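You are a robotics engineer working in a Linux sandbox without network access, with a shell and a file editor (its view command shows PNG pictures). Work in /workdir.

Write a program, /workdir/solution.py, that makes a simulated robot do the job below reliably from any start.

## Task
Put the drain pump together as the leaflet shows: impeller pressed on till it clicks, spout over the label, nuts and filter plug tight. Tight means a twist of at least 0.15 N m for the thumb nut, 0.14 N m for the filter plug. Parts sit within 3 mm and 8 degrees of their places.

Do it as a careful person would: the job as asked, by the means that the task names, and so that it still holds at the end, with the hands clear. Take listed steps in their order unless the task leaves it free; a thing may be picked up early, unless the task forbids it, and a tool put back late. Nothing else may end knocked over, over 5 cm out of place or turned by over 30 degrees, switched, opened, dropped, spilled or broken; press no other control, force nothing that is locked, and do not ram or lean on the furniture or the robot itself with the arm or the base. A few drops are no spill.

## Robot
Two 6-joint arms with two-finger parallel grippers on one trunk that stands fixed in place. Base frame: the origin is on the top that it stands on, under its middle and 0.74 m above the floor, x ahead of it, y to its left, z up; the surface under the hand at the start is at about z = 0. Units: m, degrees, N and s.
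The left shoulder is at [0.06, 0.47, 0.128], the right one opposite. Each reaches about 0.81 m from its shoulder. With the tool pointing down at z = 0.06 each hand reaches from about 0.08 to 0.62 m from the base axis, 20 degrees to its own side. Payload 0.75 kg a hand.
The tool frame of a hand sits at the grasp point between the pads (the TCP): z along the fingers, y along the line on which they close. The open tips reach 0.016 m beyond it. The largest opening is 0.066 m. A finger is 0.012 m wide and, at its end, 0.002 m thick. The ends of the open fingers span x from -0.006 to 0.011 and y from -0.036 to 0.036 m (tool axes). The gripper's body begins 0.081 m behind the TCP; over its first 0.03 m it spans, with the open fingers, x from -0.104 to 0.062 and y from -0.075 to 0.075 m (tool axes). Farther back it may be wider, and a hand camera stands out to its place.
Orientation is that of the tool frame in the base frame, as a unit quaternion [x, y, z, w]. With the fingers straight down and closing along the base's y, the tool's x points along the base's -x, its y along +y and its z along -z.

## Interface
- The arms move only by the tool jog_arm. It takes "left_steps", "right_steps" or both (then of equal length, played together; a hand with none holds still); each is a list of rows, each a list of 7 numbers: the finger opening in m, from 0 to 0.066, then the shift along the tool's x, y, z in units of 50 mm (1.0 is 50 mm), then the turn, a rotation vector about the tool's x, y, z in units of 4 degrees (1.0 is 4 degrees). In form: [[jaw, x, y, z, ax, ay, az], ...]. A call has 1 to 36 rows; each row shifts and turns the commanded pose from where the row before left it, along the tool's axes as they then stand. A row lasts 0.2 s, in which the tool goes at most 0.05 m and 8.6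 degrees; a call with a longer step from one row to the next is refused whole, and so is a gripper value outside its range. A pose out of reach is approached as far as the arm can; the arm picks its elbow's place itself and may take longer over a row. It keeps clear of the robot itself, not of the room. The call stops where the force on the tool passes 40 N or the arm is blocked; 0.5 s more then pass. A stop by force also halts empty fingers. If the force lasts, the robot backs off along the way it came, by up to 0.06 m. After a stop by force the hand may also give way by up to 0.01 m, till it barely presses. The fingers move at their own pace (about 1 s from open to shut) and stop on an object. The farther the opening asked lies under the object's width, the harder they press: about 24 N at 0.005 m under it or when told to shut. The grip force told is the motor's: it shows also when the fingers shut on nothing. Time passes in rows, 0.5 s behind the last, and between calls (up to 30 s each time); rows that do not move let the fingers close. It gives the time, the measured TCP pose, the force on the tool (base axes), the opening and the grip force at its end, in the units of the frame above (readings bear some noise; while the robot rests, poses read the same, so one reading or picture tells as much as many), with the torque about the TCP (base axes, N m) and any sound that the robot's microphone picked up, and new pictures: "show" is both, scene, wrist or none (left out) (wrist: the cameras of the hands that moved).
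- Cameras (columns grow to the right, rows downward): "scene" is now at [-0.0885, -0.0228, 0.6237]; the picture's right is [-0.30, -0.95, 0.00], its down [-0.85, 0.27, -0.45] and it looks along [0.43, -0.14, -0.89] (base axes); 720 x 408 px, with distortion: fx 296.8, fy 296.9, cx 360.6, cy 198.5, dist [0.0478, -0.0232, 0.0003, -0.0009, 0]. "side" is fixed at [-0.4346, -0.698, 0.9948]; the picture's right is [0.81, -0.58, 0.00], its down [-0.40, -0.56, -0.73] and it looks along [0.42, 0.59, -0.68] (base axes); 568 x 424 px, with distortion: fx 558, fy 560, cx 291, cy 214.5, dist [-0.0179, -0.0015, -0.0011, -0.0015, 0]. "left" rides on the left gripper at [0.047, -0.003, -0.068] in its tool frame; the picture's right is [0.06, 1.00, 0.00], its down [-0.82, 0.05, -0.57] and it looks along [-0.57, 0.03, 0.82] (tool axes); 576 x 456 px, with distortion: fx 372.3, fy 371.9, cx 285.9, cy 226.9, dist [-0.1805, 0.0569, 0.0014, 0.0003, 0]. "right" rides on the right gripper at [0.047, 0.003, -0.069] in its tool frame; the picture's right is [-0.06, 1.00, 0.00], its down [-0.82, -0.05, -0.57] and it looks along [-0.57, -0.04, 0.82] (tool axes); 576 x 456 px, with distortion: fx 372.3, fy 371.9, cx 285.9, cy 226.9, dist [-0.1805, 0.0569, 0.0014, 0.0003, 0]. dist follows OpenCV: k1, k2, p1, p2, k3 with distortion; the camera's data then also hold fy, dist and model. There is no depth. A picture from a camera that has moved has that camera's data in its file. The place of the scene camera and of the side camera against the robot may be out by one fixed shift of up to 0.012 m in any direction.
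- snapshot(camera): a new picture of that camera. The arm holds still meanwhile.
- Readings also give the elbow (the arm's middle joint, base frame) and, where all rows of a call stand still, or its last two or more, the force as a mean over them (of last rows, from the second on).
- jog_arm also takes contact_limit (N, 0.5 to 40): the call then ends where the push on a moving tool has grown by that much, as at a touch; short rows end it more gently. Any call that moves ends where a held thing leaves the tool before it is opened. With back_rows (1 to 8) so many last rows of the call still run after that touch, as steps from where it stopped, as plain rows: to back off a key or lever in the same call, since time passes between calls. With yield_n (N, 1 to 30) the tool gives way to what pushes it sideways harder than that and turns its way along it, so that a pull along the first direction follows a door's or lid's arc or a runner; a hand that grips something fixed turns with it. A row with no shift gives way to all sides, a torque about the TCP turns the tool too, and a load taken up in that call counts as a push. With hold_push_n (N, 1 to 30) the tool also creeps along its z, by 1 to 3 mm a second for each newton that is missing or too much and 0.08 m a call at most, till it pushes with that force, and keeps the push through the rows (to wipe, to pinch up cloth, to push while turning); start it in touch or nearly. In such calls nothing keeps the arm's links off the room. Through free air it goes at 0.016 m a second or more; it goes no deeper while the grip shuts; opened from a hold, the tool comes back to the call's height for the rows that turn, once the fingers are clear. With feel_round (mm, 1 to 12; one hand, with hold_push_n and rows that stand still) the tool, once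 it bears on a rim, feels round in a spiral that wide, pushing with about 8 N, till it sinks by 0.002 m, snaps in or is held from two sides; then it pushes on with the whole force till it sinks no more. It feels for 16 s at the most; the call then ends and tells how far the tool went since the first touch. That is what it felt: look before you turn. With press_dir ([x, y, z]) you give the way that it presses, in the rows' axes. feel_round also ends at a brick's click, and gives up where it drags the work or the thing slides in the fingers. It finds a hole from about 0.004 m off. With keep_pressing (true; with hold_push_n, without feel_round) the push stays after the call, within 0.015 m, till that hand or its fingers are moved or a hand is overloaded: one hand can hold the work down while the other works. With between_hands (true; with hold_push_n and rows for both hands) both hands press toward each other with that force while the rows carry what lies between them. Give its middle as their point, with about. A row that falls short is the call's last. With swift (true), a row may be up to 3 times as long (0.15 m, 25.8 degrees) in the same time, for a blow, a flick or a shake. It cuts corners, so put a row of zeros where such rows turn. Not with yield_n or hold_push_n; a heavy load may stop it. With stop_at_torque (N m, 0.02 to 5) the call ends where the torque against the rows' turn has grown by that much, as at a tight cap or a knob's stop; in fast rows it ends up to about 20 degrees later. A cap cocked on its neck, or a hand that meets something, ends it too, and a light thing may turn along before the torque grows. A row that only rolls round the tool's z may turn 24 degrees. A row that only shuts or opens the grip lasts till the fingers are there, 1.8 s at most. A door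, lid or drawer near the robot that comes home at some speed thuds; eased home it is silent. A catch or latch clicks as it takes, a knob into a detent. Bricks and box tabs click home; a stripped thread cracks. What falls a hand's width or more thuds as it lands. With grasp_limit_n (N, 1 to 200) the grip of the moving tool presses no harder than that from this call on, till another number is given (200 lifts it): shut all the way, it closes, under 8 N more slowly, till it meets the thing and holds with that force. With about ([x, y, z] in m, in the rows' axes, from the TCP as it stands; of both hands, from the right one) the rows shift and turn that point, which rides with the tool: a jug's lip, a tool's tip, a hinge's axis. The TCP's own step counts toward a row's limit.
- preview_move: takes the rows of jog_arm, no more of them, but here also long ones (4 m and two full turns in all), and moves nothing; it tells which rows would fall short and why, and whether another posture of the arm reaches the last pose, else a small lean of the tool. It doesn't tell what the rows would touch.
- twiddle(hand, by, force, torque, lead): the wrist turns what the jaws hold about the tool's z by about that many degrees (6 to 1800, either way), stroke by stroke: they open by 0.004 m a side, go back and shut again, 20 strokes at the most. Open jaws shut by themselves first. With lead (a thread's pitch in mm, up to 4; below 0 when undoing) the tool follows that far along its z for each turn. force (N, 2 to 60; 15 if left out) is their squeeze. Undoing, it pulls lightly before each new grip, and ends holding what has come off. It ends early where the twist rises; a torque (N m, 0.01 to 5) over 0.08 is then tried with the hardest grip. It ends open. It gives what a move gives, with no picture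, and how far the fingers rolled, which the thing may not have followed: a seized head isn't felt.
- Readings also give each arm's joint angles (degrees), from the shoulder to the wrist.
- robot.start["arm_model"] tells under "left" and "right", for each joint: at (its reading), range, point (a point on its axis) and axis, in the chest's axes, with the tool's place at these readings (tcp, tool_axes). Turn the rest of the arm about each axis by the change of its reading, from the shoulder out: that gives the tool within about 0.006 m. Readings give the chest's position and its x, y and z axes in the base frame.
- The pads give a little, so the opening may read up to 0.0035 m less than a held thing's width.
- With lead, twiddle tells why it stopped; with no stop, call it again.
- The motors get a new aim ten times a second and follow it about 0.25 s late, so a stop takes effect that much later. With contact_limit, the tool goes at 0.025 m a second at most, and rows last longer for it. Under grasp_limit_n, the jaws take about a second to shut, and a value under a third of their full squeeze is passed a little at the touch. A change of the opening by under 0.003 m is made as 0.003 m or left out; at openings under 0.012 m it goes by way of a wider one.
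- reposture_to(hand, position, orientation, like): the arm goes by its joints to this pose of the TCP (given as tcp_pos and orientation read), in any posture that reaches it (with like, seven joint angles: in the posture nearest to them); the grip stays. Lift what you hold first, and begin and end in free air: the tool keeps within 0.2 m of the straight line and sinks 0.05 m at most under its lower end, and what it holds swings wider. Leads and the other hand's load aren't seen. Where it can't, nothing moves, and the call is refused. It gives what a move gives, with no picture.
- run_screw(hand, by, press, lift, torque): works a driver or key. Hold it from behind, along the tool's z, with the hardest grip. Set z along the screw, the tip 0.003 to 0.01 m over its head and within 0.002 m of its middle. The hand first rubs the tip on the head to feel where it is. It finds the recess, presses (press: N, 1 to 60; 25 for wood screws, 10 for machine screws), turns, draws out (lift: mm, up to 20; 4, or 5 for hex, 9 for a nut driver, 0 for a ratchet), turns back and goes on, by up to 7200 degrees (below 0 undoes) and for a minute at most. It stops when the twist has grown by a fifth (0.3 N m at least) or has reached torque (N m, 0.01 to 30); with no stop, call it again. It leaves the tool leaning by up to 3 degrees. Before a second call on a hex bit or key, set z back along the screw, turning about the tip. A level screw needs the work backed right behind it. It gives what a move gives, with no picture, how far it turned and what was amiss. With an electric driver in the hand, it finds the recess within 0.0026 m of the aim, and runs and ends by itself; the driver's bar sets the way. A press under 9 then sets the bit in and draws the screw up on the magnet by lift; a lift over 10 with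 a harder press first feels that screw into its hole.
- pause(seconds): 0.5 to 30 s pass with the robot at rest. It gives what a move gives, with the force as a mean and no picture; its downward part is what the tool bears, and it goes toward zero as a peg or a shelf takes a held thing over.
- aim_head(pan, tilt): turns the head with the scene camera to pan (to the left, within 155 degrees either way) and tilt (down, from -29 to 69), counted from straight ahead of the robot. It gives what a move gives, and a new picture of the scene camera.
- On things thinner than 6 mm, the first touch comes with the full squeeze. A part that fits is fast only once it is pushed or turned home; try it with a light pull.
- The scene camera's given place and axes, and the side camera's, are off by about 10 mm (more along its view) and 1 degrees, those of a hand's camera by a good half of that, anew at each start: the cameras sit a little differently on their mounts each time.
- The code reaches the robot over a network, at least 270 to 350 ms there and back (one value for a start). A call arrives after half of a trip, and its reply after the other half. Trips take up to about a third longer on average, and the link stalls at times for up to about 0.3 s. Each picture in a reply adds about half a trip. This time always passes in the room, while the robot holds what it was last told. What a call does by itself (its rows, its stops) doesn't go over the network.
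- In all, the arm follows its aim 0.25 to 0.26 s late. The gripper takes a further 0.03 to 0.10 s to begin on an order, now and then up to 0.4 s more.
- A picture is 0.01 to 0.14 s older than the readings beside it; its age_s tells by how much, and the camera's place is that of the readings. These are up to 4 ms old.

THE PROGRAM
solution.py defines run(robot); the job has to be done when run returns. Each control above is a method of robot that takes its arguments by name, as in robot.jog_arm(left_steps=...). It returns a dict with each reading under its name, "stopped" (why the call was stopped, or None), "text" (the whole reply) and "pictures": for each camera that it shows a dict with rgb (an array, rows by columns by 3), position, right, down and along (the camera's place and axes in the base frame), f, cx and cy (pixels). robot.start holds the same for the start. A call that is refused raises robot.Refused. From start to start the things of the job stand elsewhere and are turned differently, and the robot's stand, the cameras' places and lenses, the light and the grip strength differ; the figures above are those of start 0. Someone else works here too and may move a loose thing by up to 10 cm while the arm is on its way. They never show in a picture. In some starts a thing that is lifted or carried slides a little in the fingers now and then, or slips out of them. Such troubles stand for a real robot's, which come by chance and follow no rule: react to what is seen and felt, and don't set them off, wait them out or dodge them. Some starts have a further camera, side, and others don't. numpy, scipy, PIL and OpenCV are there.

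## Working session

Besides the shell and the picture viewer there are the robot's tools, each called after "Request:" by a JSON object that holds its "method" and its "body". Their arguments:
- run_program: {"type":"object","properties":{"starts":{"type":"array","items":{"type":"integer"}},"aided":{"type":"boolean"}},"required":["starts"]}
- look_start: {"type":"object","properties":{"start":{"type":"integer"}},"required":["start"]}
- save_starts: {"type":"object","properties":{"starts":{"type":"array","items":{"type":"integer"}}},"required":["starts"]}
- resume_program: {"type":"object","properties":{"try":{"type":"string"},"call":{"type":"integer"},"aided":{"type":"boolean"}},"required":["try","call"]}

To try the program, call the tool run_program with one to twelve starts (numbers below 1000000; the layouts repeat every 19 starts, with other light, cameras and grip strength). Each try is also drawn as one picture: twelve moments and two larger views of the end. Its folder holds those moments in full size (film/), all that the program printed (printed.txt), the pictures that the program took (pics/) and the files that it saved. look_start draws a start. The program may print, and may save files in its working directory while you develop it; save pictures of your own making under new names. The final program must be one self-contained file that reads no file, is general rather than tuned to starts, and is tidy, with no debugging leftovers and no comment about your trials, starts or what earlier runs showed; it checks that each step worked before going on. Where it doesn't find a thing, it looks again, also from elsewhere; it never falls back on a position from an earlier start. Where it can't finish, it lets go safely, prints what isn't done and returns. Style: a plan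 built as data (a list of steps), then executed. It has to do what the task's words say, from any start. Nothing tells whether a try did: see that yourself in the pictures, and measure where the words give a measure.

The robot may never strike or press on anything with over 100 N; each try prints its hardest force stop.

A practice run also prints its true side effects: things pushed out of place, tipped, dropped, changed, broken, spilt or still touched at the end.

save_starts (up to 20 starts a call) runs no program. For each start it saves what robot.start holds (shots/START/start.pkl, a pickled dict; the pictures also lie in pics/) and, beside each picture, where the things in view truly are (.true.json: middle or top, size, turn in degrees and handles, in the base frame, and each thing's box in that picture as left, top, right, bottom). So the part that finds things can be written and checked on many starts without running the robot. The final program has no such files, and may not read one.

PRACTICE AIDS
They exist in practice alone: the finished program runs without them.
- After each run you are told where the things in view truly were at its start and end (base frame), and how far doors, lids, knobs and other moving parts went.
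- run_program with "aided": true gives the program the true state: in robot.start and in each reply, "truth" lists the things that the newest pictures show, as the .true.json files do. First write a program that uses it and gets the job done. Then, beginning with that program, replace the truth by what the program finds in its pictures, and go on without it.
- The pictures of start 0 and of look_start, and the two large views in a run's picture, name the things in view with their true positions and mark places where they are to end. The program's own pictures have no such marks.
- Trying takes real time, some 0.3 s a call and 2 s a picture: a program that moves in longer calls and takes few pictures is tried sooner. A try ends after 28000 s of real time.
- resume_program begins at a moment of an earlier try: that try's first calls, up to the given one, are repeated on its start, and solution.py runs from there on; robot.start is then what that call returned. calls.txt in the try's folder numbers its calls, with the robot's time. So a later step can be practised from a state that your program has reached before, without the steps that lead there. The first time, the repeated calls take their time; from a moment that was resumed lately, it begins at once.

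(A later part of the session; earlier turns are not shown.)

```bash
cd /workdir && cat src/10_geometry.py src/20_vision.py
```

```text
from copy import copy, deepcopy
from dataclasses import dataclass
from functools import cache

import cv2
import numpy as np
from scipy.spatial.transform import Rotation

DEG = np.pi / 180
UP = np.array([0.0, 0.0, 1.0])


# ---------------------------------------------------------------- poses

def rotation(vector):
    x, y, z = vector
    angle = np.sqrt(x * x + y * y + z * z)
    k = np.array([[0, -z, y], [z, 0, -x], [-y, x, 0]])
    if angle < 1e-9:
        return np.eye(3) + k
    return np.eye(3) + np.sin(angle) / angle * k + (1 - np.cos(angle)) / angle ** 2 * k @ k


def rotvec(matrix):
    return Rotation.from_matrix(matrix).as_rotvec()


def frame(position=(0, 0, 0), axes=None):
    pose = np.eye(4)
    pose[:3, 3] = position
    if axes is not None:
        pose[:3, :3] = axes
    return pose


def upright(position, yaw=0.0):
    return frame(position, rotation(UP * yaw))


def step(six):
    """The pose of a shift (first three numbers) and a rotation vector (last three)."""
    return frame(six[:3], rotation(six[3:]))


def unstep(pose):
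    return np.r_[pose[:3, 3], rotvec(pose[:3, :3])]


def inverse(pose):
    return frame(-pose[:3, :3].T @ pose[:3, 3], pose[:3, :3].T)


def carry(pose, points):
    return np.asarray(points, float) @ pose[:3, :3].T + pose[:3, 3]


def shifted(pose, by):
    return frame(pose[:3, 3] + by, pose[:3, :3])


def yaw_of(pose):
    return np.arctan2(pose[1, 0], pose[0, 0])


def tilt_of(pose):
    return np.arccos(np.clip(pose[2, 2], -1, 1))


def wrap(angle, period=2 * np.pi):
    return (angle + period / 2) % period - period / 2


def unit(vectors):
    return vectors / (np.linalg.norm(vectors, axis=-1, keepdims=True) + 1e-12)


def spread(x, y, z, tilt, yaw):
    """The covariance of a pose from standard deviations in mm and degrees."""
    return np.diag(np.square([x, y, z, tilt * DEG, tilt * DEG, yaw * DEG]))


def line(start, goal, stride, turn=6 * DEG):
    """Poses along the straight way to the goal."""
    way = unstep(inverse(start) @ goal)
    count = int(max(np.linalg.norm(way[:3]) / stride, np.linalg.norm(way[3:]) / turn)) + 1
    return [start @ step(way * k / count) for k in range(1, count + 1)]


def jacobian(function, x, delta):
    base = function(x)
    return base, np.stack([(function(x + d) - base) / d.sum() for d in np.diag(delta)], axis=1)


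# ---------------------------------------------------------------- shapes

# A cue tells how a surface differs from what lies beside it, as weights on the logarithms
# of red, green, blue and the least of the three.
CUES = {
    "any": (0, 0, 0, 0),
    "dark": (-0.33, -0.33, -0.33, 0),
    "light": (0.33, 0.33, 0.33, 0),
    "white": (0, 0, 0, 1.2),
    "grey": (-0.8, 0, 0.8, 0),
    "red": (0.7, -0.7, 0, 0),
    "orange": (1.2, -1.2, 0, 0),
    "yellow": (0.3, 0.5, -0.8, 0),
    "teal": (-1.0, 1.0, 0, 0),
    "blue": (-0.6, 0, 0.6, 0),
    "pale blue": (-1.2, 0, 1.2, 0),
}


def spokes(radius):
    angles = np.linspace(0, 2 * np.pi, int(16 + 1.6 * radius), endpoint=False)
    return np.c_[np.cos(angles), np.sin(angles), 0 * angles]


class Tube:
    """An upright cylinder, with a bore if `bore` is given; `face` is the cue of its end against its side."""

    def __init__(self, radius, low, high, cue, at=(0, 0), bore=0.0, weight=1.0, face="any"):
        self.radius, self.low, self.high, self.bore = radius, low, high, bore
        self.cue, self.face, self.at, self.weight = cue, face, np.array([*at, 0.0]), weight

    def holds(self, points, margin):
        r = np.hypot(points[..., 0] - self.at[0], points[..., 1] - self.at[1])
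        z = points[..., 2]
        inside = (r < self.radius + margin) & (z > self.low - margin) & (z < self.high + margin)
        return inside & (r > self.bore - margin) if self.bore else inside

    def edges(self, eye):
        """Yields points, tangents, outward directions and the cue of each visible run of edge."""
        for radius, outward in ((self.radius, 1), (self.bore, -1))[:2 if self.bore else 1]:
            radial = spokes(radius)
            for z, cap in ((self.high, 1), (self.low, -1)):
                points = self.at + radius * radial + z * UP
                wall_seen = outward * ((eye - points) * radial).sum(1) > 0
                cap_seen = cap * (eye[2] - z) > 0
                tangents = np.cross(UP, radial)
                normals = outward * radial + cap * UP
                if outward < 0 and radius < 15 and cap_seen:
                    yield points, tangents, radial, "dark"
                    continue
                outline = wall_seen != cap_seen
                yield points[outline], tangents[outline], normals[outline], self.cue
                crease = wall_seen & cap_seen
                yield points[crease], tangents[crease], outward * radial[crease], self.face
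        toward = (eye - self.at) * (1, 1, 0)
        cos = self.radius / max(np.linalg.norm(toward), 1e-6)
        count = int((self.high - self.low) / 3)
        if cos < 1 and count > 1:
            heights = np.linspace(self.low, self.high, count + 2)[1:-1, None] * UP
            for side in (1, -1):
                normal = rotation(UP * side * np.arccos(cos)) @ unit(toward)
                yield (self.at + self.radius * normal + heights, np.tile(UP, (count, 1)),
                       np.tile(normal, (count, 1)), self.cue)


class Block:
    """A box between two corners."""

    def __init__(self, low, high, cue, pitch=4.0, weight=1.0):
        self.low, self.high = np.array(low, float), np.array(high, float)
        self.cue, self.pitch, self.weight = cue, pitch, weight

    def holds(self, points, margin):
        return ((points > self.low - margin) & (points < self.high + margin)).all(-1)

    def edges(self, eye):
        axes, ends = np.eye(3), {-1: self.low, 1: self.high}
        for along, a, b in ((0, 1, 2), (1, 2, 0), (2, 0, 1)):
            count = int((self.high[along] - self.low[along]) / self.pitch)
            for side_a, side_b in ((1, 1), (1, -1), (-1, 1), (-1, -1)):
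                seen = (int(side_a * (eye[a] - ends[side_a][a]) > 0)
                        + int(side_b * (eye[b] - ends[side_b][b]) > 0))
                if not seen or count < 2:
                    continue
                points = np.empty((count, 3))
                points[:, along] = np.linspace(self.low[along], self.high[along], count + 2)[1:-1]
                points[:, a], points[:, b] = ends[side_a][a], ends[side_b][b]
                yield (points, np.tile(axes[along], (count, 1)),
                       np.tile(side_a * axes[a] + side_b * axes[b], (count, 1)),
                       self.cue if seen == 1 else "any")


class Spot:
    """A round patch or opening in a level face."""

    def __init__(self, radius, height, at=(0, 0), cue="dark", weight=1.0):
        self.radius, self.centre, self.cue, self.weight = radius, np.array([*at, height]), cue, weight

    def holds(self, points, margin):
        return np.zeros(points.shape[:-1], bool)

    def edges(self, eye):
        if eye[2] > self.centre[2]:
            radial = spokes(self.radius)
            yield self.centre + self.radius * radial, np.cross(UP, radial), radial, self.cue


class Placed:
    """A solid at another pose."""

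    def __init__(self, solid, pose):
        self.solid, self.pose, self.cue, self.weight = solid, pose, solid.cue, solid.weight

    def holds(self, points, margin):
        return self.solid.holds(carry(inverse(self.pose), points), margin)

    def edges(self, eye):
        turn = self.pose[:3, :3].T
        for points, tangents, normals, cue in self.solid.edges(carry(inverse(self.pose), eye)):
            yield carry(self.pose, points), tangents @ turn, normals @ turn, cue


@cache
def skin(*solids):
    """Points all over the edges of solids."""
    eyes = 999 * np.r_[np.eye(3), -np.eye(3)] + 9
    points = np.concatenate([run[0] for solid in solids for eye in eyes for run in solid.edges(eye)])
    return points[np.unique(np.round(points / 4), axis=0, return_index=True)[1]]


class Outline:
    """Edge samples of a thing, in its own frame."""

    def __init__(self, points, tangents, normals, cues, weights):
        self.points, self.tangents, self.normals = points, tangents, normals
        self.cues, self.weights = cues, weights

    def part(self, keep):
        return Outline(self.points[keep], self.tangents[keep], self.normals[keep],
                       self.cues[keep], self.weights[keep])


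RAY_STEPS = np.r_[np.arange(0.8, 12, 1.0), np.arange(12, 110, 2.5)]


def crosses(solids, starts, directions, margin):
    points = starts[:, None] + RAY_STEPS[None, :, None] * directions[:, None]
    hit = np.zeros(len(starts), bool)
    for solid in solids:
        hit |= solid.holds(points, margin).any(1)
    return hit


def outline_of(solids, eye, screens=()):
    """The edges that `eye` sees; `screens` are other things, as (solids, pose in this frame)."""
    runs = []
    for solid in solids:
        alike = [other for other in solids if other.cue == solid.cue and other is not solid]
        for points, tangents, normals, cue in solid.edges(eye) if solid.weight else ():
            cues = np.tile(np.array(CUES[cue], float), (len(points), 1))
            if cue == solid.cue and alike:
                beside = points + 0.7 * normals
                cues[crosses(alike, beside, unit(beside - eye), 0.3)] = 0
            runs.append((points, tangents, normals, cues, np.full(len(points), solid.weight)))
    edges = Outline(*(np.concatenate(column) for column in zip(*runs)))
    toward = unit(eye - edges.points)
    hidden = crosses(solids, edges.points, toward, -0.25)
    for others, pose in screens:
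        back = inverse(pose)
        hidden |= crosses(others, carry(back, edges.points), toward @ back[:3, :3].T, 0.8)
    return edges.part(~hidden)


# ---------------------------------------------------------------- pictures

class Picture:
    def __init__(self, data):
        rgb = data["rgb"].astype(np.float32)
        self.height, self.width = rgb.shape[:2]
        self.root = cv2.GaussianBlur(16 * np.sqrt(rgb + 4), (0, 0), 0.6)
        self.log = cv2.GaussianBlur(np.log(np.dstack([rgb, rgb.min(2)]) + 12), (0, 0), 0.8)
        self.hidden = np.zeros((self.height, self.width), np.float32)
        self.focal = np.array([data["f"], data.get("fy", data["f"])])
        self.centre = np.array([data["cx"], data["cy"]])
        self.distortion = np.array(data.get("dist", np.zeros(5)), float)
        axes = np.array([data["right"], data["down"], data["along"]]).T
        self.camera = frame(1000 * np.array(data["position"]), Rotation.from_matrix(axes).as_matrix())

    def pixels(self, points):
        """Where points of the camera's frame show."""
        depth = np.maximum(points[..., 2], 1.0)
        x, y = points[..., 0] / depth, points[..., 1] / depth
        r2 = np.minimum(x * x + y * y, 2.0)
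        k1, k2, p1, p2, k3 = self.distortion
        gain = 1 + r2 * (k1 + r2 * (k2 + r2 * k3))
        return np.stack([x * gain + 2 * p1 * x * y + p2 * (r2 + 2 * x * x),
                         y * gain + p1 * (r2 + 2 * y * y) + 2 * p2 * x * y], -1) * self.focal + self.centre

    @staticmethod
    def sample(image, pixels):
        pixels = np.clip(pixels, -9, 9999).astype(np.float32)
        return cv2.remap(image, pixels[..., 0], pixels[..., 1], cv2.INTER_LINEAR,
                         borderMode=cv2.BORDER_REPLICATE)

    def shows(self, pixels):
        inside = ((pixels > 3) & (pixels < (self.width - 4, self.height - 4))).all(-1)
        return inside & (self.sample(self.hidden, pixels.reshape(-1, *pixels.shape[-2:])) < 0.5).reshape(inside.shape)

    def place(self, edges, poses):
        """Pixels and outward pixel normals of the edges, for a stack of poses in the camera's frame."""
        turn = poses[:, :3, :3].transpose(0, 2, 1)
        points = edges.points @ turn + poses[:, None, :3, 3]
        tangents, normals = edges.tangents @ turn, edges.normals @ turn
        plane = np.cross(points, tangents)
        outward = np.sign((plane * normals).sum(-1, keepdims=True))
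        return self.pixels(points), unit(plane[..., :2]) * outward

    @staticmethod
    def contrast(drop, cues):
        """How well a drop in log colour across an edge suits its cue, from -0.5 to 1."""
        signed = np.clip((drop * cues).sum(-1) / 0.3, -0.5, 1)
        plain = np.minimum(np.abs(drop).max(-1) / 0.3, 1) * 0.7
        return np.where(cues.any(-1), signed, plain)

    def scores(self, edges, poses, gap):
        pixels, normals = self.place(edges, poses)
        drop = self.sample(self.log, pixels - gap * normals) - self.sample(self.log, pixels + gap * normals)
        value = np.where(self.shows(pixels), self.contrast(drop, edges.cues), 0.15)
        return value @ edges.weights / edges.weights.sum()

    def nearest_edges(self, edges, pose, reach):
        """For each sample the best edge across it: pixels, normals, offsets, strengths and what shows."""
        pixels, normals = (a[0] for a in self.place(edges, pose[None]))
        offsets = np.arange(-reach - 2, reach + 2.1, 0.5)
        line = pixels[:, None] + offsets[None, :, None] * normals[:, None]
        aside = (normals[:, ::-1] * (1.2, -1.2))[:, None]
        root, log = (sum(self.sample(image, line + k * aside) for k in (-1, 0, 1)) / 3
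                     for image in (self.root, self.log))
        slope = np.linalg.norm(root[:, 2:] - root[:, :-2], axis=2)
        before, here, after = slope[:, 1:-3], slope[:, 2:-2], slope[:, 3:-1]
        offsets = offsets[3:-3]
        strength = self.contrast(log[:, :-6] - log[:, 6:], edges.cues[:, None])
        strength = np.where((here >= after) & (here > before) & (here > 3), strength, 0)
        merit = strength * np.minimum(here, 40) ** 0.4 * np.exp(-(offsets / reach) ** 2)
        best = np.arange(len(pixels)), merit.argmax(1)
        a, b, c = before[best], here[best], after[best]
        fine = 0.25 * np.clip((a - c) / np.minimum(a - 2 * b + c, -1e-6), -1, 1)
        shows = self.shows(pixels)
        return pixels, normals, offsets[best[1]] + fine, np.maximum(strength[best], 0) * shows, shows


class Match:
    """A thing's pose in the camera's frame, what the edges tell of it, and how well they fit."""

    def __init__(self, pose, information, quality, seen, score):
        self.pose, self.information = pose, information
        self.quality, self.seen, self.score = quality, seen, score


def refine(picture, edges, pose, prior, covariance, reaches=(5, 3, 2, 2)):
    """Pulls a pose onto the picture's edges."""
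    stiffness = np.linalg.inv(covariance)
    rough = max(1.0, 0.45 * picture.focal[0] / np.linalg.norm(pose[:3, 3]))    # in pixels: what the shapes leave out
    for reach in reaches:
        reach = max(reach, 2 * rough)
        pixels, normals, offsets, strength, shows = picture.nearest_edges(edges, pose, reach)
        goals = pixels + offsets[:, None] * normals

        def misfit(six):
            return ((picture.pixels(carry(pose @ step(six), edges.points)) - goals) * normals).sum(1)

        errors, slopes = jacobian(misfit, np.zeros(6), np.array([0.01] * 3 + [1e-4] * 3))
        away, six = unstep(inverse(prior) @ pose), np.zeros(6)
        for _ in range(4):
            left = errors + slopes @ six
            weights = edges.weights * np.minimum(2 * strength, 1) / (1 + (left / (0.3 * reach)) ** 2)
            information = slopes.T @ (slopes * weights[:, None])
            six = -np.linalg.solve(information + stiffness, slopes.T @ (weights * errors) + stiffness @ away)
        pose = pose @ step(six)
    met = edges.weights * np.minimum(2 * strength, 1) * np.exp(-((errors + slopes @ six) / rough) ** 2)
    importance = np.where(edges.cues.any(1), 1.0, 0.5)
    visible, whole = (edges.weights * importance) @ shows, edges.weights @ importance
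    quality = met @ importance / max(visible, 1e-6)
    away = unstep(inverse(prior) @ pose)
    score = (met @ importance + 0.2 * (whole - visible)) / whole - 0.002 * away @ stiffness @ away
    return Match(pose, information, quality, visible / whole, score)


def varied(pose, sixes):
    steps = np.tile(np.eye(4), (len(sixes), 1, 1))
    steps[:, :3, :3] = Rotation.from_rotvec(sixes[:, 3:]).as_matrix()
    steps[:, :3, 3] = sixes[:, :3]
    return pose @ steps


def locate(picture, outline, prior, covariance, gap=4.0):
    """Finds a thing near its prior pose; `outline` gives its edges for a pose in the camera's frame."""
    random = np.random.default_rng(1)
    edges = outline(prior)
    if len(edges.points) < 12:
        return Match(prior, np.zeros((6, 6)), 0.0, 0.0, 0.0)
    few = edges.part(random.permutation(len(edges.points))[:110])
    root = np.linalg.cholesky(covariance)
    trial = picture.place(few, varied(prior, np.r_[np.zeros((1, 6)), root.T]))[0]
    sway = np.sqrt(np.minimum(np.square(trial[1:] - trial[0]).sum(-1), 1e5).mean(1))

    def distinct(draws, merits, apart, most):
        """The best draws that lie so many pixels apart."""
        order = np.argsort(-merits)[:400]
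        pixels, kept = picture.place(few, varied(prior, draws[order] @ root.T))[0], []
        for k in range(len(order)):
            if len(kept) < most and (np.square(pixels[kept] - pixels[k]).sum(-1).mean(-1) > apart ** 2).all():
                kept.append(k)
        return draws[order[kept]]

    starts = [prior]
    if sway.max() > 1.0:
        count = int(np.clip(25 * np.square(sway).sum() / gap ** 2, 300, 9000))
        draws = random.normal(size=(count, 6)) * 1.2
        merits = picture.scores(few, varied(prior, draws @ root.T), gap) - 0.002 * np.square(draws).sum(1)
        draws = distinct(draws, merits, 0.7 * gap, 24)
        for width in (gap, 0.7 * gap, 0.5 * gap):
            stride = np.minimum(0.7, 0.7 * width / (sway + 1e-6))
            brood = draws[:, None] + random.normal(size=(len(draws), 50, 6)) * stride
            brood[:, 0] = draws
            merits = picture.scores(few, varied(prior, brood.reshape(-1, 6) @ root.T), max(width, 1.5))
            merits = merits.reshape(len(draws), -1) - 0.002 * np.square(brood).sum(2)
            draws = distinct(brood[np.arange(len(draws)), merits.argmax(1)], merits.max(1), 0.6 * width, len(draws) * 3 // 5 + 1)
        starts += list(varied(prior, draws @ root.T))
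    reaches = (gap + 1, max(0.75 * gap, 2), 2)
    best = max((refine(picture, edges, start, prior, covariance, reaches) for start in starts),
               key=lambda match: match.score)
    edges = outline(best.pose)
    if len(edges.points) < 12:
        return Match(prior, np.zeros((6, 6)), 0.0, 0.0, 0.0)
    return refine(picture, edges, best.pose, prior, covariance, (3, 2, 2))


def seen_as(solids, screens=()):
    """The outline function of a thing; `screens` are (solids, pose in the camera's frame)."""
    def outline(pose):
        back = inverse(pose)
        return outline_of(solids, back[:3, 3], [(others, back @ place) for others, place in screens])
    return outline


def sweep(picture, camera, shape, centre, reach, height, gap, count=4):
    """Tries a shape upright all over a level area; gives its best poses there, best first."""
    back, found = inverse(camera), []
    cell = max(2 * shape.radius, 40)
    ticks = np.arange(-np.ceil(reach / cell), np.ceil(reach / cell) + 1) * cell
    for x, y in ((x, y) for x in ticks for y in ticks if np.hypot(x, y) < reach + cell / 2):
        middle = np.array([centre[0] + x, centre[1] + y, 0.0])
        seen = carry(back, middle)
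        aside = np.abs(picture.pixels(seen) - picture.centre) - picture.focal * cell / max(seen[2], 1)
        if seen[2] < 60 or (aside > picture.centre).any():
            continue
        pitch = 1.3 * gap * np.linalg.norm(seen) / picture.focal[0]
        steps = np.arange(-cell / 2, cell / 2, pitch)
        spots = np.array([middle + (a, b, 0) for a in steps for b in steps])
        spots[:, 2] = height(spots)
        for yaw in np.arange(0, shape.period or 1e-6, min(1.4 * pitch / shape.radius, 20 * DEG)):
            poses = np.tile(upright((0, 0, 0), yaw), (len(spots), 1, 1))
            poses[:, :3, 3] = spots
            edges = outline_of(shape.solids, carry(inverse(upright(spots.mean(0), yaw)), camera[:3, 3]))
            telling = np.flatnonzero(edges.cues.any(1))
            edges = edges.part(telling[::len(telling) // 80 + 1])
            scores = picture.scores(edges, back @ poses, gap)
            found += [(scores[k], poses[k], edges, pitch) for k in np.argsort(-scores)[:2]]
    jitter, finer, best = np.random.default_rng(1).uniform(-1, 1, (200, 6)), [], []
    for _, pose, edges, pitch in sorted(found, key=lambda entry: -entry[0])[:80]:
        poses = varied(pose, jitter * pitch * (1, 1, 0, 0, 0, bool(shape.period) / shape.radius))
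        scores = picture.scores(edges, back @ poses, 0.7 * gap)
        finer.append((scores.max(), poses[scores.argmax()]))
    for _, pose in sorted(finer, key=lambda entry: -entry[0]):
        if len(best) < count and all(np.linalg.norm((pose - other)[:3, 3]) > 0.7 * shape.radius for other in best):
            best.append(pose)
    return best


def attitudes(shape):
    """Axes for all the ways in which a shape may lie."""
    count = 70 if shape.period else 130
    for k in range(count // 2 + 4 if shape.reversible else count):
        tilt, bearing = np.arccos(1 - 2 * k / (count - 1)), 2.39996 * k
        for spin in np.arange(0, shape.period or 1e-6, 26 * DEG):
            yield Rotation.from_euler("ZYZ", (bearing, tilt, spin)).as_matrix()


def tumble(views, shape, centre, play):
    """Finds how a shape lies within `play` of a centre. `views` are pictures, each with its outline function.
    Gives the mean score and the pose."""
    random, pivot = np.random.default_rng(1), frame(shape.middle())

    def best_near(pose, sixes, blur):
        poses, scores = varied(pose @ pivot, sixes) @ inverse(pivot), 0
        for picture, _ in views:
            back = inverse(picture.camera)
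            edges = outline_of(shape.solids, carry(inverse(pose), picture.camera[:3, 3]))
            edges = edges.part(slice(None, None, len(edges.points) // 100 + 1))
            scores = scores + picture.scores(edges, back @ poses, max(blur * picture.focal[0] / carry(back, centre)[2], 2))
        return scores.max(), poses[scores.argmax()]

    poses = [frame(centre, axes) @ inverse(pivot) for axes in attitudes(shape)]
    for shift, turn, blur, keep in ((play / 2, 3, 0.22, 70), (0.1 * shape.size(), 9, 0.15, 35),
                                    (0.06 * shape.size(), 6, 0.1, 20), (0.03 * shape.size(), 3, 0.06, 20)):
        sixes = random.normal(size=(100 * len(views), 6)) @ np.sqrt(spread(shift, shift, shift, turn, turn * bool(shape.period)))
        sixes[0] = 0
        ranked = sorted((best_near(pose, sixes, blur * shape.size()) for pose in poses), key=lambda entry: -entry[0])
        poses = [pose for _, pose in ranked[:keep]]
    starts = []
    for pose in poses:
        if len(starts) < 4 and all(np.abs((pose - other)[:3, 0 if shape.period else 2:3]).max() > 0.45 for other in starts):
            starts.append(pose)
    return max((fit_all(views, shape, pose) for pose in starts), key=lambda entry: entry[0])


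def fit_all(views, shape, pose):
    """Pulls a pose onto the edges of several pictures, round by round."""
    lever = np.eye(6)
    lever[:3, 3:] = np.cross(np.eye(3), shape.middle())
    for across, tilt in ((1 + 0.08 * shape.size(), 6), (1.5, 3)):
        covariance, scores = lever @ spread(across, across, across, tilt, tilt if shape.period else 0.1) @ lever.T, []
        for picture, outline in views:
            match = locate(picture, outline, inverse(picture.camera) @ pose, covariance, 3)
            covariance = np.linalg.inv(np.linalg.inv(covariance) + match.information) + spread(0.8, 0.8, 0.8, 1, 0.1)
            pose = picture.camera @ match.pose
            scores.append(match.score)
    return np.mean(scores), pose
```

```bash
cd /workdir && cat src/30_things.py src/40_filter.py src/50_arm.py
```

```text
# ---------------------------------------------------------------- the things, in mm

@dataclass(eq=False)
class Shape:
    solids: list
    height: float
    radius: float
    period: float = 0.0            # of its symmetry about z; 0 if it is round
    rests: tuple = (0.0,)          # heights over its board at which it may lie
    stand: Tube = None             # the room that its stand takes up on the board
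    tint: str = "any"              # the cue by which it stands out from afar
    reversible: bool = False       # whether it is the same either way up

    def middle(self):
        return self.height / 2 * UP

    def size(self):
        return (self.radius ** 2 * self.height / 2) ** (1 / 3)


UNDERSIDE = frame(axes=np.diag([1.0, -1.0, -1.0]))


# The motor's frame: x from the label to the coil, y along the studs, z up from the table.
FLANGE = 55.0
SPIGOT_TOP = 59.6
STUD_SPAN = 47.0
STUD_TOP = 87.0
MOTOR_FLANGE = Block((-37.1, -60.2, 49.3), (37.1, 60.2, FLANGE), "dark")
MOTOR_BASE = Block((-55, -74.9, 0.3), (55, 74.9, 4.3), "grey", pitch=5, weight=0.5)
MOTOR = Shape([
    MOTOR_FLANGE,
    MOTOR_BASE,
    Tube(26.08, FLANGE, SPIGOT_TOP, "any", bore=22.35, weight=0.7),
    Spot(10.77, FLANGE),
    Tube(3.0, FLANGE, STUD_TOP - 1, "any", at=(0, STUD_SPAN), weight=0.2),
    Tube(3.0, FLANGE, STUD_TOP - 1, "any", at=(0, -STUD_SPAN), weight=0.2),
    Block((-32, -33.4, 4), (30, 33.4, 49.3), "any", weight=0),
    Block((30, -25.8, 7), (50, 25.8, 37), "orange", pitch=2.5, weight=0.5),
], STUD_TOP, 70, 360 * DEG)

BOARD_TOP = 11.0
BOARD_HALF = 98.9
BOARD = Shape([Block((-BOARD_HALF, -BOARD_HALF, 3), (BOARD_HALF, BOARD_HALF, BOARD_TOP), "pale blue", pitch=5)],
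              BOARD_TOP, 140, 90 * DEG)
# The room of the leaflet's easel, in the frame of the left board, behind which it stands.
EASEL = Placed(Block((0, -150, -20), (250, 370, 300), "any"), frame((130, 0, 0), rotation((0, 20 * DEG, 0))))

ROTOR = Shape([Tube(9.85, 0, 30, "dark", face="light"), Tube(4.0, 30, 58.5, "any", weight=0.5), Spot(2.9, 60, cue="any", weight=3)],
              60, 10, stand=Tube(17, 0, 11, "any"), tint="dark")
PLATE = Shape([Tube(21.5, 0, 4, "light"), Tube(10.45, 4, 13, "yellow"), Spot(4.4, 13), Placed(Spot(4.4, 0), UNDERSIDE)],
              13, 21.5, tint="white")
SEAL = Shape([Tube(9.35, 0, 9, "blue"), Spot(4.25, 9, weight=0.5), Placed(Spot(4.25, 0, weight=0.5), UNDERSIDE)],
             9, 9.5, tint="blue", reversible=True)
IMPELLER = Shape([Tube(8.5, 0, 13.5, "yellow")]
                 + [Placed(Block((8.5, -1.29, 2), (19, 1.29, 11.3), "yellow", pitch=2.2), upright((0, 0, 0), k * 90 * DEG))
                    for k in range(4)], 14, 19, 90 * DEG, tint="yellow", reversible=True)
GASKET = Shape([Tube(34.5, 0, 6, "red", bore=27.1)], 6, 34.5, rests=(8.0, 0.0), stand=Tube(38, 0, 6.5, "any"),
               tint="red", reversible=True)

EAR_TOP = 6.6
NECK_TOP = 66.0
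SPOUT = frame((0, 0, 23.7), rotation((0, -90 * DEG, 0)))
HOUSING = Shape([
    Tube(34.7, 2, 5.4, "white", weight=0.5),
    Tube(28.7, 5.4, 43.65, "white"),
    Tube(20.1, 43.65, NECK_TOP, "white"),
    Spot(15.43, NECK_TOP, weight=2),
    Block((-11.1, 31, 2), (11.1, 62, EAR_TOP), "white"),
    Block((-11.1, -62, 2), (11.1, -31, EAR_TOP), "white"),
    Spot(3.5, EAR_TOP, (0, STUD_SPAN), weight=2),
    Spot(3.5, EAR_TOP, (0, -STUD_SPAN), weight=2),
    Placed(Spot(26, -2), UNDERSIDE),
    Placed(Spot(3.5, -2, (0, STUD_SPAN), weight=2), UNDERSIDE),
    Placed(Spot(3.5, -2, (0, -STUD_SPAN), weight=2), UNDERSIDE),
    Placed(Tube(10.65, 28, 56.5, "white"), SPOUT),
    Placed(Spot(7.6, 56.5, weight=2), SPOUT),
], NECK_TOP, 63, 360 * DEG, tint="white")
NUT = Shape([Tube(12.0, 4.9, 14.85, "yellow"), Spot(2.9, 14.85, cue="any", weight=2), Tube(8.7, 0, 4.9, "yellow"),
             Placed(Spot(2.9, 0, weight=2), UNDERSIDE)], 15, 12.5, tint="yellow")
PLUG = Shape([Tube(21.5, 26.5, 41.2, "teal", weight=0.5), Spot(19.9, 42, cue="any", weight=1.5),
              Tube(14.0, 0, 26.5, "teal", weight=0.5)], 42, 22,
             rests=(4.0, 0.0), stand=Tube(20, 0, 29, "any"), tint="teal")

TRUNK = Block((-999, -160, -9), (35, 160, 999), "any")    # where the tool would be too near the robot's trunk

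TIP = 15.7       # how far the fingertips reach beyond the TCP
PAD = 3.8        # the middle of the fingertips along the tool's x
WIDEST = 66.0


class Fingers:
    """Both fingers as a solid in the tool's frame."""

    def __init__(self, opening):
        self.opening = opening

    def holds(self, points, margin):
        x, y, up = points[..., 0], np.abs(points[..., 1]) - self.opening / 2, TIP - points[..., 2]
        return np.min([up, x + 1.15 + 0.35 * up, 8.8 + 0.2 * up - x, y - 0.1 * up, 1.6 + 0.44 * up - y], axis=0) > -margin


def finger_outline(opening):
    """The edges of both fingers in the tool's frame."""
    runs = []
    for side in (1, -1):
        for start, end, outward, count in (
                ((-1.15, 0, TIP), (-16.85, 4.4, -30), (-1, -1, 0), 22),
                ((-1.15, 0, TIP), (8.8, 0, TIP), (0, -1, 0.3), 7),
                ((8.8, 1.6, TIP), (17.86, 21.9, -30), (1, 0.3, 0), 22)):
            points = (np.linspace(start, end, count + 2)[1:-1] + (0, opening / 2, 0)) * (1, side, 1)
            runs.append((points, np.tile(unit(points[-1] - points[0]), (count, 1)),
                         np.tile(np.multiply(outward, (1, side, 1)), (count, 1)),
                         np.tile(CUES["dark"], (count, 1)), np.ones(count)))
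    return Outline(*(np.concatenate(column) for column in zip(*runs)))


@cache
def hand_hull(opening):
    """Points on the outside of the fingers and under the gripper's body and camera, in the tool's frame."""
    fingers = [(x, side * (opening / 2 + y), TIP - up) for up in range(0, 72, 4) for side in (1, -1)
               for x in np.linspace(-1.2 - 0.42 * up, 8.8 + 0.3 * up, 4) for y in (0.1 * up, 1.6 + 0.44 * up)]
    body = [(x, y, -81) for x in np.linspace(-104, 62, 12) for y in np.linspace(-75, 75, 11) if x > -50 or abs(y) < 35]
    camera = [(x, y, -58) for x in (35, 50, 65) for y in (-18, 0, 18)]
    return np.array(fingers + body + camera)


def finger_shadows(opening):
    """Each finger's silhouette from the hand's camera, as a polygon in the tool's frame."""
    corners = np.array([(-30, 8, -66), (-16.85, 4.4, -30), (-1.15, 0, TIP), (8.8, 0, TIP), (8.8, 1.6, TIP),
                        (13.3, 11.8, -7), (17.9, 21.9, -30), (27, 28, -38), (24, 45, -45), (0, 70, -60)])
    dense = np.concatenate([np.linspace(a, b, 5) for a, b in zip(corners, corners[1:])])
    return [(dense + (0, opening / 2, 0)) * (1, side, 1) for side in (1, -1)]


# ---------------------------------------------------------------- what is known

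class Belief:
    """A Kalman filter over named groups of numbers."""

    def __init__(self):
        self.mean, self.covariance, self.slices = np.zeros(0), np.zeros((0, 0)), {}

    def __getitem__(self, name):
        return self.mean[self.slices[name]]

    def start(self, name, mean, deviations):
        """Sets a group anew, apart from all others."""
        if name not in self.slices:
            self.slices[name] = slice(len(self.mean), len(self.mean) + len(mean))
            self.mean, self.covariance = np.pad(self.mean, (0, len(mean))), np.pad(self.covariance, (0, len(mean)))
        self.fade(name, 0.0, deviations)
        self.mean[self.slices[name]] = mean

    def fade(self, name, keep, deviations):
        """Lets a group drift toward zero, where it scatters by `deviations`."""
        group = self.slices[name]
        self.mean[group] *= keep
        self.covariance[group] *= keep
        self.covariance[:, group] *= keep
        self.loosen(name, np.sqrt(1 - keep ** 2) * np.asarray(deviations))

    def loosen(self, name, deviations):
        group = self.slices[name]
        self.covariance[group, group] += np.diag(np.square(deviations))

    def expect(self, pose_now, names, radius):
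        """What a camera should see of a thing of this radius: the pose that `pose_now()` makes of the
        named groups, its covariance with what blurred edges add, and its slopes."""
        pose, slopes = pose_now(), np.zeros((6, len(self.mean)))
        back = inverse(pose)
        for index in np.concatenate([np.arange(len(self.mean))[self.slices[name]] for name in names]):
            self.mean[index] += 1e-5
            change = back @ pose_now()
            self.mean[index] -= 1e-5
            slopes[:, index] = change[(0, 1, 2, 2, 0, 1), (3, 3, 3, 1, 2, 0)] / 1e-5
        blur = 0.0008 * np.linalg.norm(pose[:3, 3])
        noise = spread(blur, blur, blur, blur / radius / DEG, blur / radius / DEG)
        noise[:3, :3] += np.outer(back[:3, 3], back[:3, 3]) * (blur / radius) ** 2
        return pose, slopes @ self.covariance @ slopes.T + noise, slopes

    def learn(self, expectation, match):
        """Takes in a match that was found with this expectation as its prior."""
        pose, covariance, slopes = expectation
        gain = self.covariance @ slopes.T @ np.linalg.inv(covariance)
        after = np.linalg.inv(np.linalg.inv(covariance) + match.information)
        self.mean += gain @ unstep(inverse(pose) @ match.pose)
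        self.covariance -= gain @ (covariance - after) @ gain.T


# ---------------------------------------------------------------- the arms

class Trouble(Exception):
    """A step did not go as it should."""


class Link:
    """The robot, its latest readings and what it has heard."""

    def __init__(self, robot):
        self.robot, self.reply, self.listeners, self.sounds = robot, robot.start, [], []

    def call(self, control, **arguments):
        try:
            reply = getattr(self.robot, control)(**arguments)
        except self.robot.Refused as refusal:
            raise Trouble(f"{control} was refused: {refusal}") from refusal
        self.reply = {**self.reply, **reply}
        self.sounds += [text for text in reply["text"].splitlines() if text.startswith("heard")]
        [note(text) for text in reply["text"].splitlines() if text.startswith(("heard", "stopped", "row"))]  # dev
        for listener in self.listeners:
            listener()
        return self.reply

    def picture(self, camera):
        self.call("pause", seconds=0.5)
        return Picture(self.call("snapshot", camera=camera)["pictures"][camera])


class Arm:
    """One arm in terms of its motors' angles. It aims beyond each joint's goal by what friction will hold back."""

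    JOINTS = [0, 1, 3, 4, 5, 6]
    STIFFNESS = 250e3    # of a joint, in N mm a radian
    # How far a joint trails its aim when it moves either way, and how much more for each mm of its level reach.
    TRAIL = {1: np.radians([0.3, 0.3, -0.05, 0.25, 0.35, 0.3]), -1: np.radians([-0.3, -0.1, 0, -0.25, -0.3, -0.3])}
    SAG = {1: np.radians([0, -0.001, 0, 0, 0, 0]), -1: np.radians([0, -0.0046, -0.0036, 0, 0, 0])}

    def __init__(self, link, side):
        self.link, self.side = link, side
        model = link.reply["arm_model"][side]
        chest = self.read_pose()[:3, 3] - 1000 * np.array(model["tcp"])
        self.zero = np.radians(model["at"])[self.JOINTS]
        self.limits = np.radians(model["range"])[self.JOINTS]
        self.axes = unit(np.array(model["axis"]))[self.JOINTS]
        self.points = 1000 * np.array(model["point"])[self.JOINTS] + chest
        self.home = frame(self.read_pose()[:3, 3], Rotation.from_matrix(np.transpose(model["tool_axes"])).as_matrix())
        self.trail = {way: trail.copy() for way, trail in self.TRAIL.items()}
        self.aim, self.jaw, self.drag = self.read_pose(), WIDEST, 0.02
        self.joints = self.read_joints()

    def reading(self, name):
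        return self.link.reply[f"{self.side}_{name}"]

    def read_pose(self):
        return frame(1000 * np.array(self.reading("tcp_pos")), Rotation.from_quat(self.reading("orientation")).as_matrix())

    def read_joints(self):
        """The joint angles, made finer by the pose that is read with them."""
        joints = np.radians(self.reading("joint angles"))[self.JOINTS]
        pose, slopes = self.forward(joints)
        weights = 1 / np.array([0.07] * 3 + [8e-4] * 3)
        system = np.r_[slopes * weights[:, None], np.eye(6) / 6e-4]
        misfit = np.r_[weights * self.gap(pose, self.read_pose()), np.zeros(6)]
        return joints + np.linalg.lstsq(system, misfit, rcond=None)[0]

    @staticmethod
    def gap(pose, goal):
        return np.r_[goal[:3, 3] - pose[:3, 3], rotvec(goal[:3, :3] @ pose[:3, :3].T)]

    def forward(self, joints):
        """The tool's pose and its slopes by the joints."""
        chain, axes, points = np.eye(4), np.empty((6, 3)), np.empty((6, 3))
        for k, (axis, point) in enumerate(zip(self.axes, self.points)):
            axes[k], points[k] = chain[:3, :3] @ axis, carry(chain, point)
            turn = rotation(axis * (joints[k] - self.zero[k]))
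            chain = chain @ frame(point - turn @ point, turn)
        pose = chain @ self.home
        return pose, np.r_[np.cross(axes, pose[:3, 3] - points).T, axes.T]

    def solve(self, goal, joints):
        for _ in range(40):
            pose, slopes = self.forward(joints)
            change = np.linalg.lstsq(slopes, self.gap(pose, goal), rcond=None)[0]
            size = np.abs(change).max()
            joints = joints + change * min(1, 0.3 / (size + 1e-12))
            if size < 1e-4:
                break
        if size > 1e-4 or (joints < self.limits[:, 0]).any() or (joints > self.limits[:, 1]).any():
            raise Trouble(f"the {self.side} arm cannot reach a pose")
        return joints

    def play(self, rows, **options):
        for first in range(0, len(rows), 36):
            reply = self.link.call("jog_arm", **{f"{self.side}_steps": rows[first:first + 36]}, **options)
            if reply["stopped"] or "out of reach" in reply["text"]:
                self.reposture(self.joints)
                raise Trouble(reply["stopped"] or f"the {self.side} arm has fallen short of a pose")

    def send(self, aims, **options):
        """Plays commanded poses as rows."""
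        rows = []
        for aim in aims:
            for pose in line(self.aim, aim, 48, 8.3 * DEG):
                change, self.aim = unstep(inverse(self.aim) @ pose), pose
                rows.append([self.jaw / 1000, *map(float, change[:3] / 50), *map(float, change[3:] / DEG / 4)])
        self.play(rows, **options)

    def twirl(self, *moves, **options):
        """Plays moves of (opening, shift, roll) along and about the tool's z. A bare roll stirs no other joint."""
        rows = []
        for self.jaw, shift, roll in moves:
            count = int(abs(roll) / (12.5 * DEG)) + 1
            rows += [[self.jaw / 1000, 0, 0, float(shift / count / 50), 0, 0, float(roll / count / DEG / 4)]] * count
            self.aim = self.aim @ upright((0, 0, shift), roll)
        self.play(rows, **options)

    def twist(self):
        """The torque against a clockwise roll beyond the wrist's own drag, in N m."""
        return -self.read_pose()[:3, 2] @ self.reading("wrist_torque") - self.drag

    def aim_for(self, joints, ways=0, push=0.0):
        """The pose to command, so that joints moving these ways end at these angles and push down with this force."""
        levers = self.forward(joints)[1][2]
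        ahead, back = (self.trail[way] + self.SAG[way] * np.abs(levers) for way in (1, -1))
        return self.forward(joints + (ahead + back) / 2 + ways * (ahead - back) / 2 - push * levers / self.STIFFNESS)[0]

    def follow(self, path, learn=True, push=0.0):
        """Takes the joints along a path. In free air it learns from where they end how far they trail."""
        start, aims = self.joints, []
        goal, turned, ways = start, start, np.zeros(6)
        for joints in path:
            moves = np.abs(joints - goal) > 0.03 * DEG
            turned = np.where(moves & (ways * (joints - goal) < 0), goal, turned)
            ways, goal = np.where(moves, np.sign(joints - goal), ways), np.where(moves, joints, goal)
            aims.append(self.aim_for(goal, ways, push))
        self.send(aims + aims[-1:])
        trace("follow", self.side, "err", self.gap(self.forward(goal)[0], self.read_pose())[:3], "dq", (self.joints - goal) / DEG, "ways", ways, "F", self.reading("contact_force"))  # dev
        if np.linalg.norm(self.gap(self.forward(goal)[0], self.read_pose())[:3]) > 20:
            self.reposture(self.joints)
            raise Trouble(f"the {self.side} arm has not got to its goal")
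        if learn:
            telling = (turned == start) | (np.abs(goal - turned) > 1.5 * DEG)
            for way in (1, -1):
                self.trail[way] += 0.25 * (telling & (ways == way)) * np.clip(goal - self.joints, -DEG, DEG)

    def reposture(self, joints):
        """Goes by the joints; this also makes the commanded pose known again."""
        self.aim = self.aim_for(joints)
        like = np.array(self.reading("joint angles"))
        like[self.JOINTS] = joints / DEG
        self.link.call("reposture_to", hand=self.side, position=(self.aim[:3, 3] / 1000).tolist(),
                       orientation=Rotation.from_matrix(self.aim[:3, :3]).as_quat().tolist(), like=like.tolist())
```

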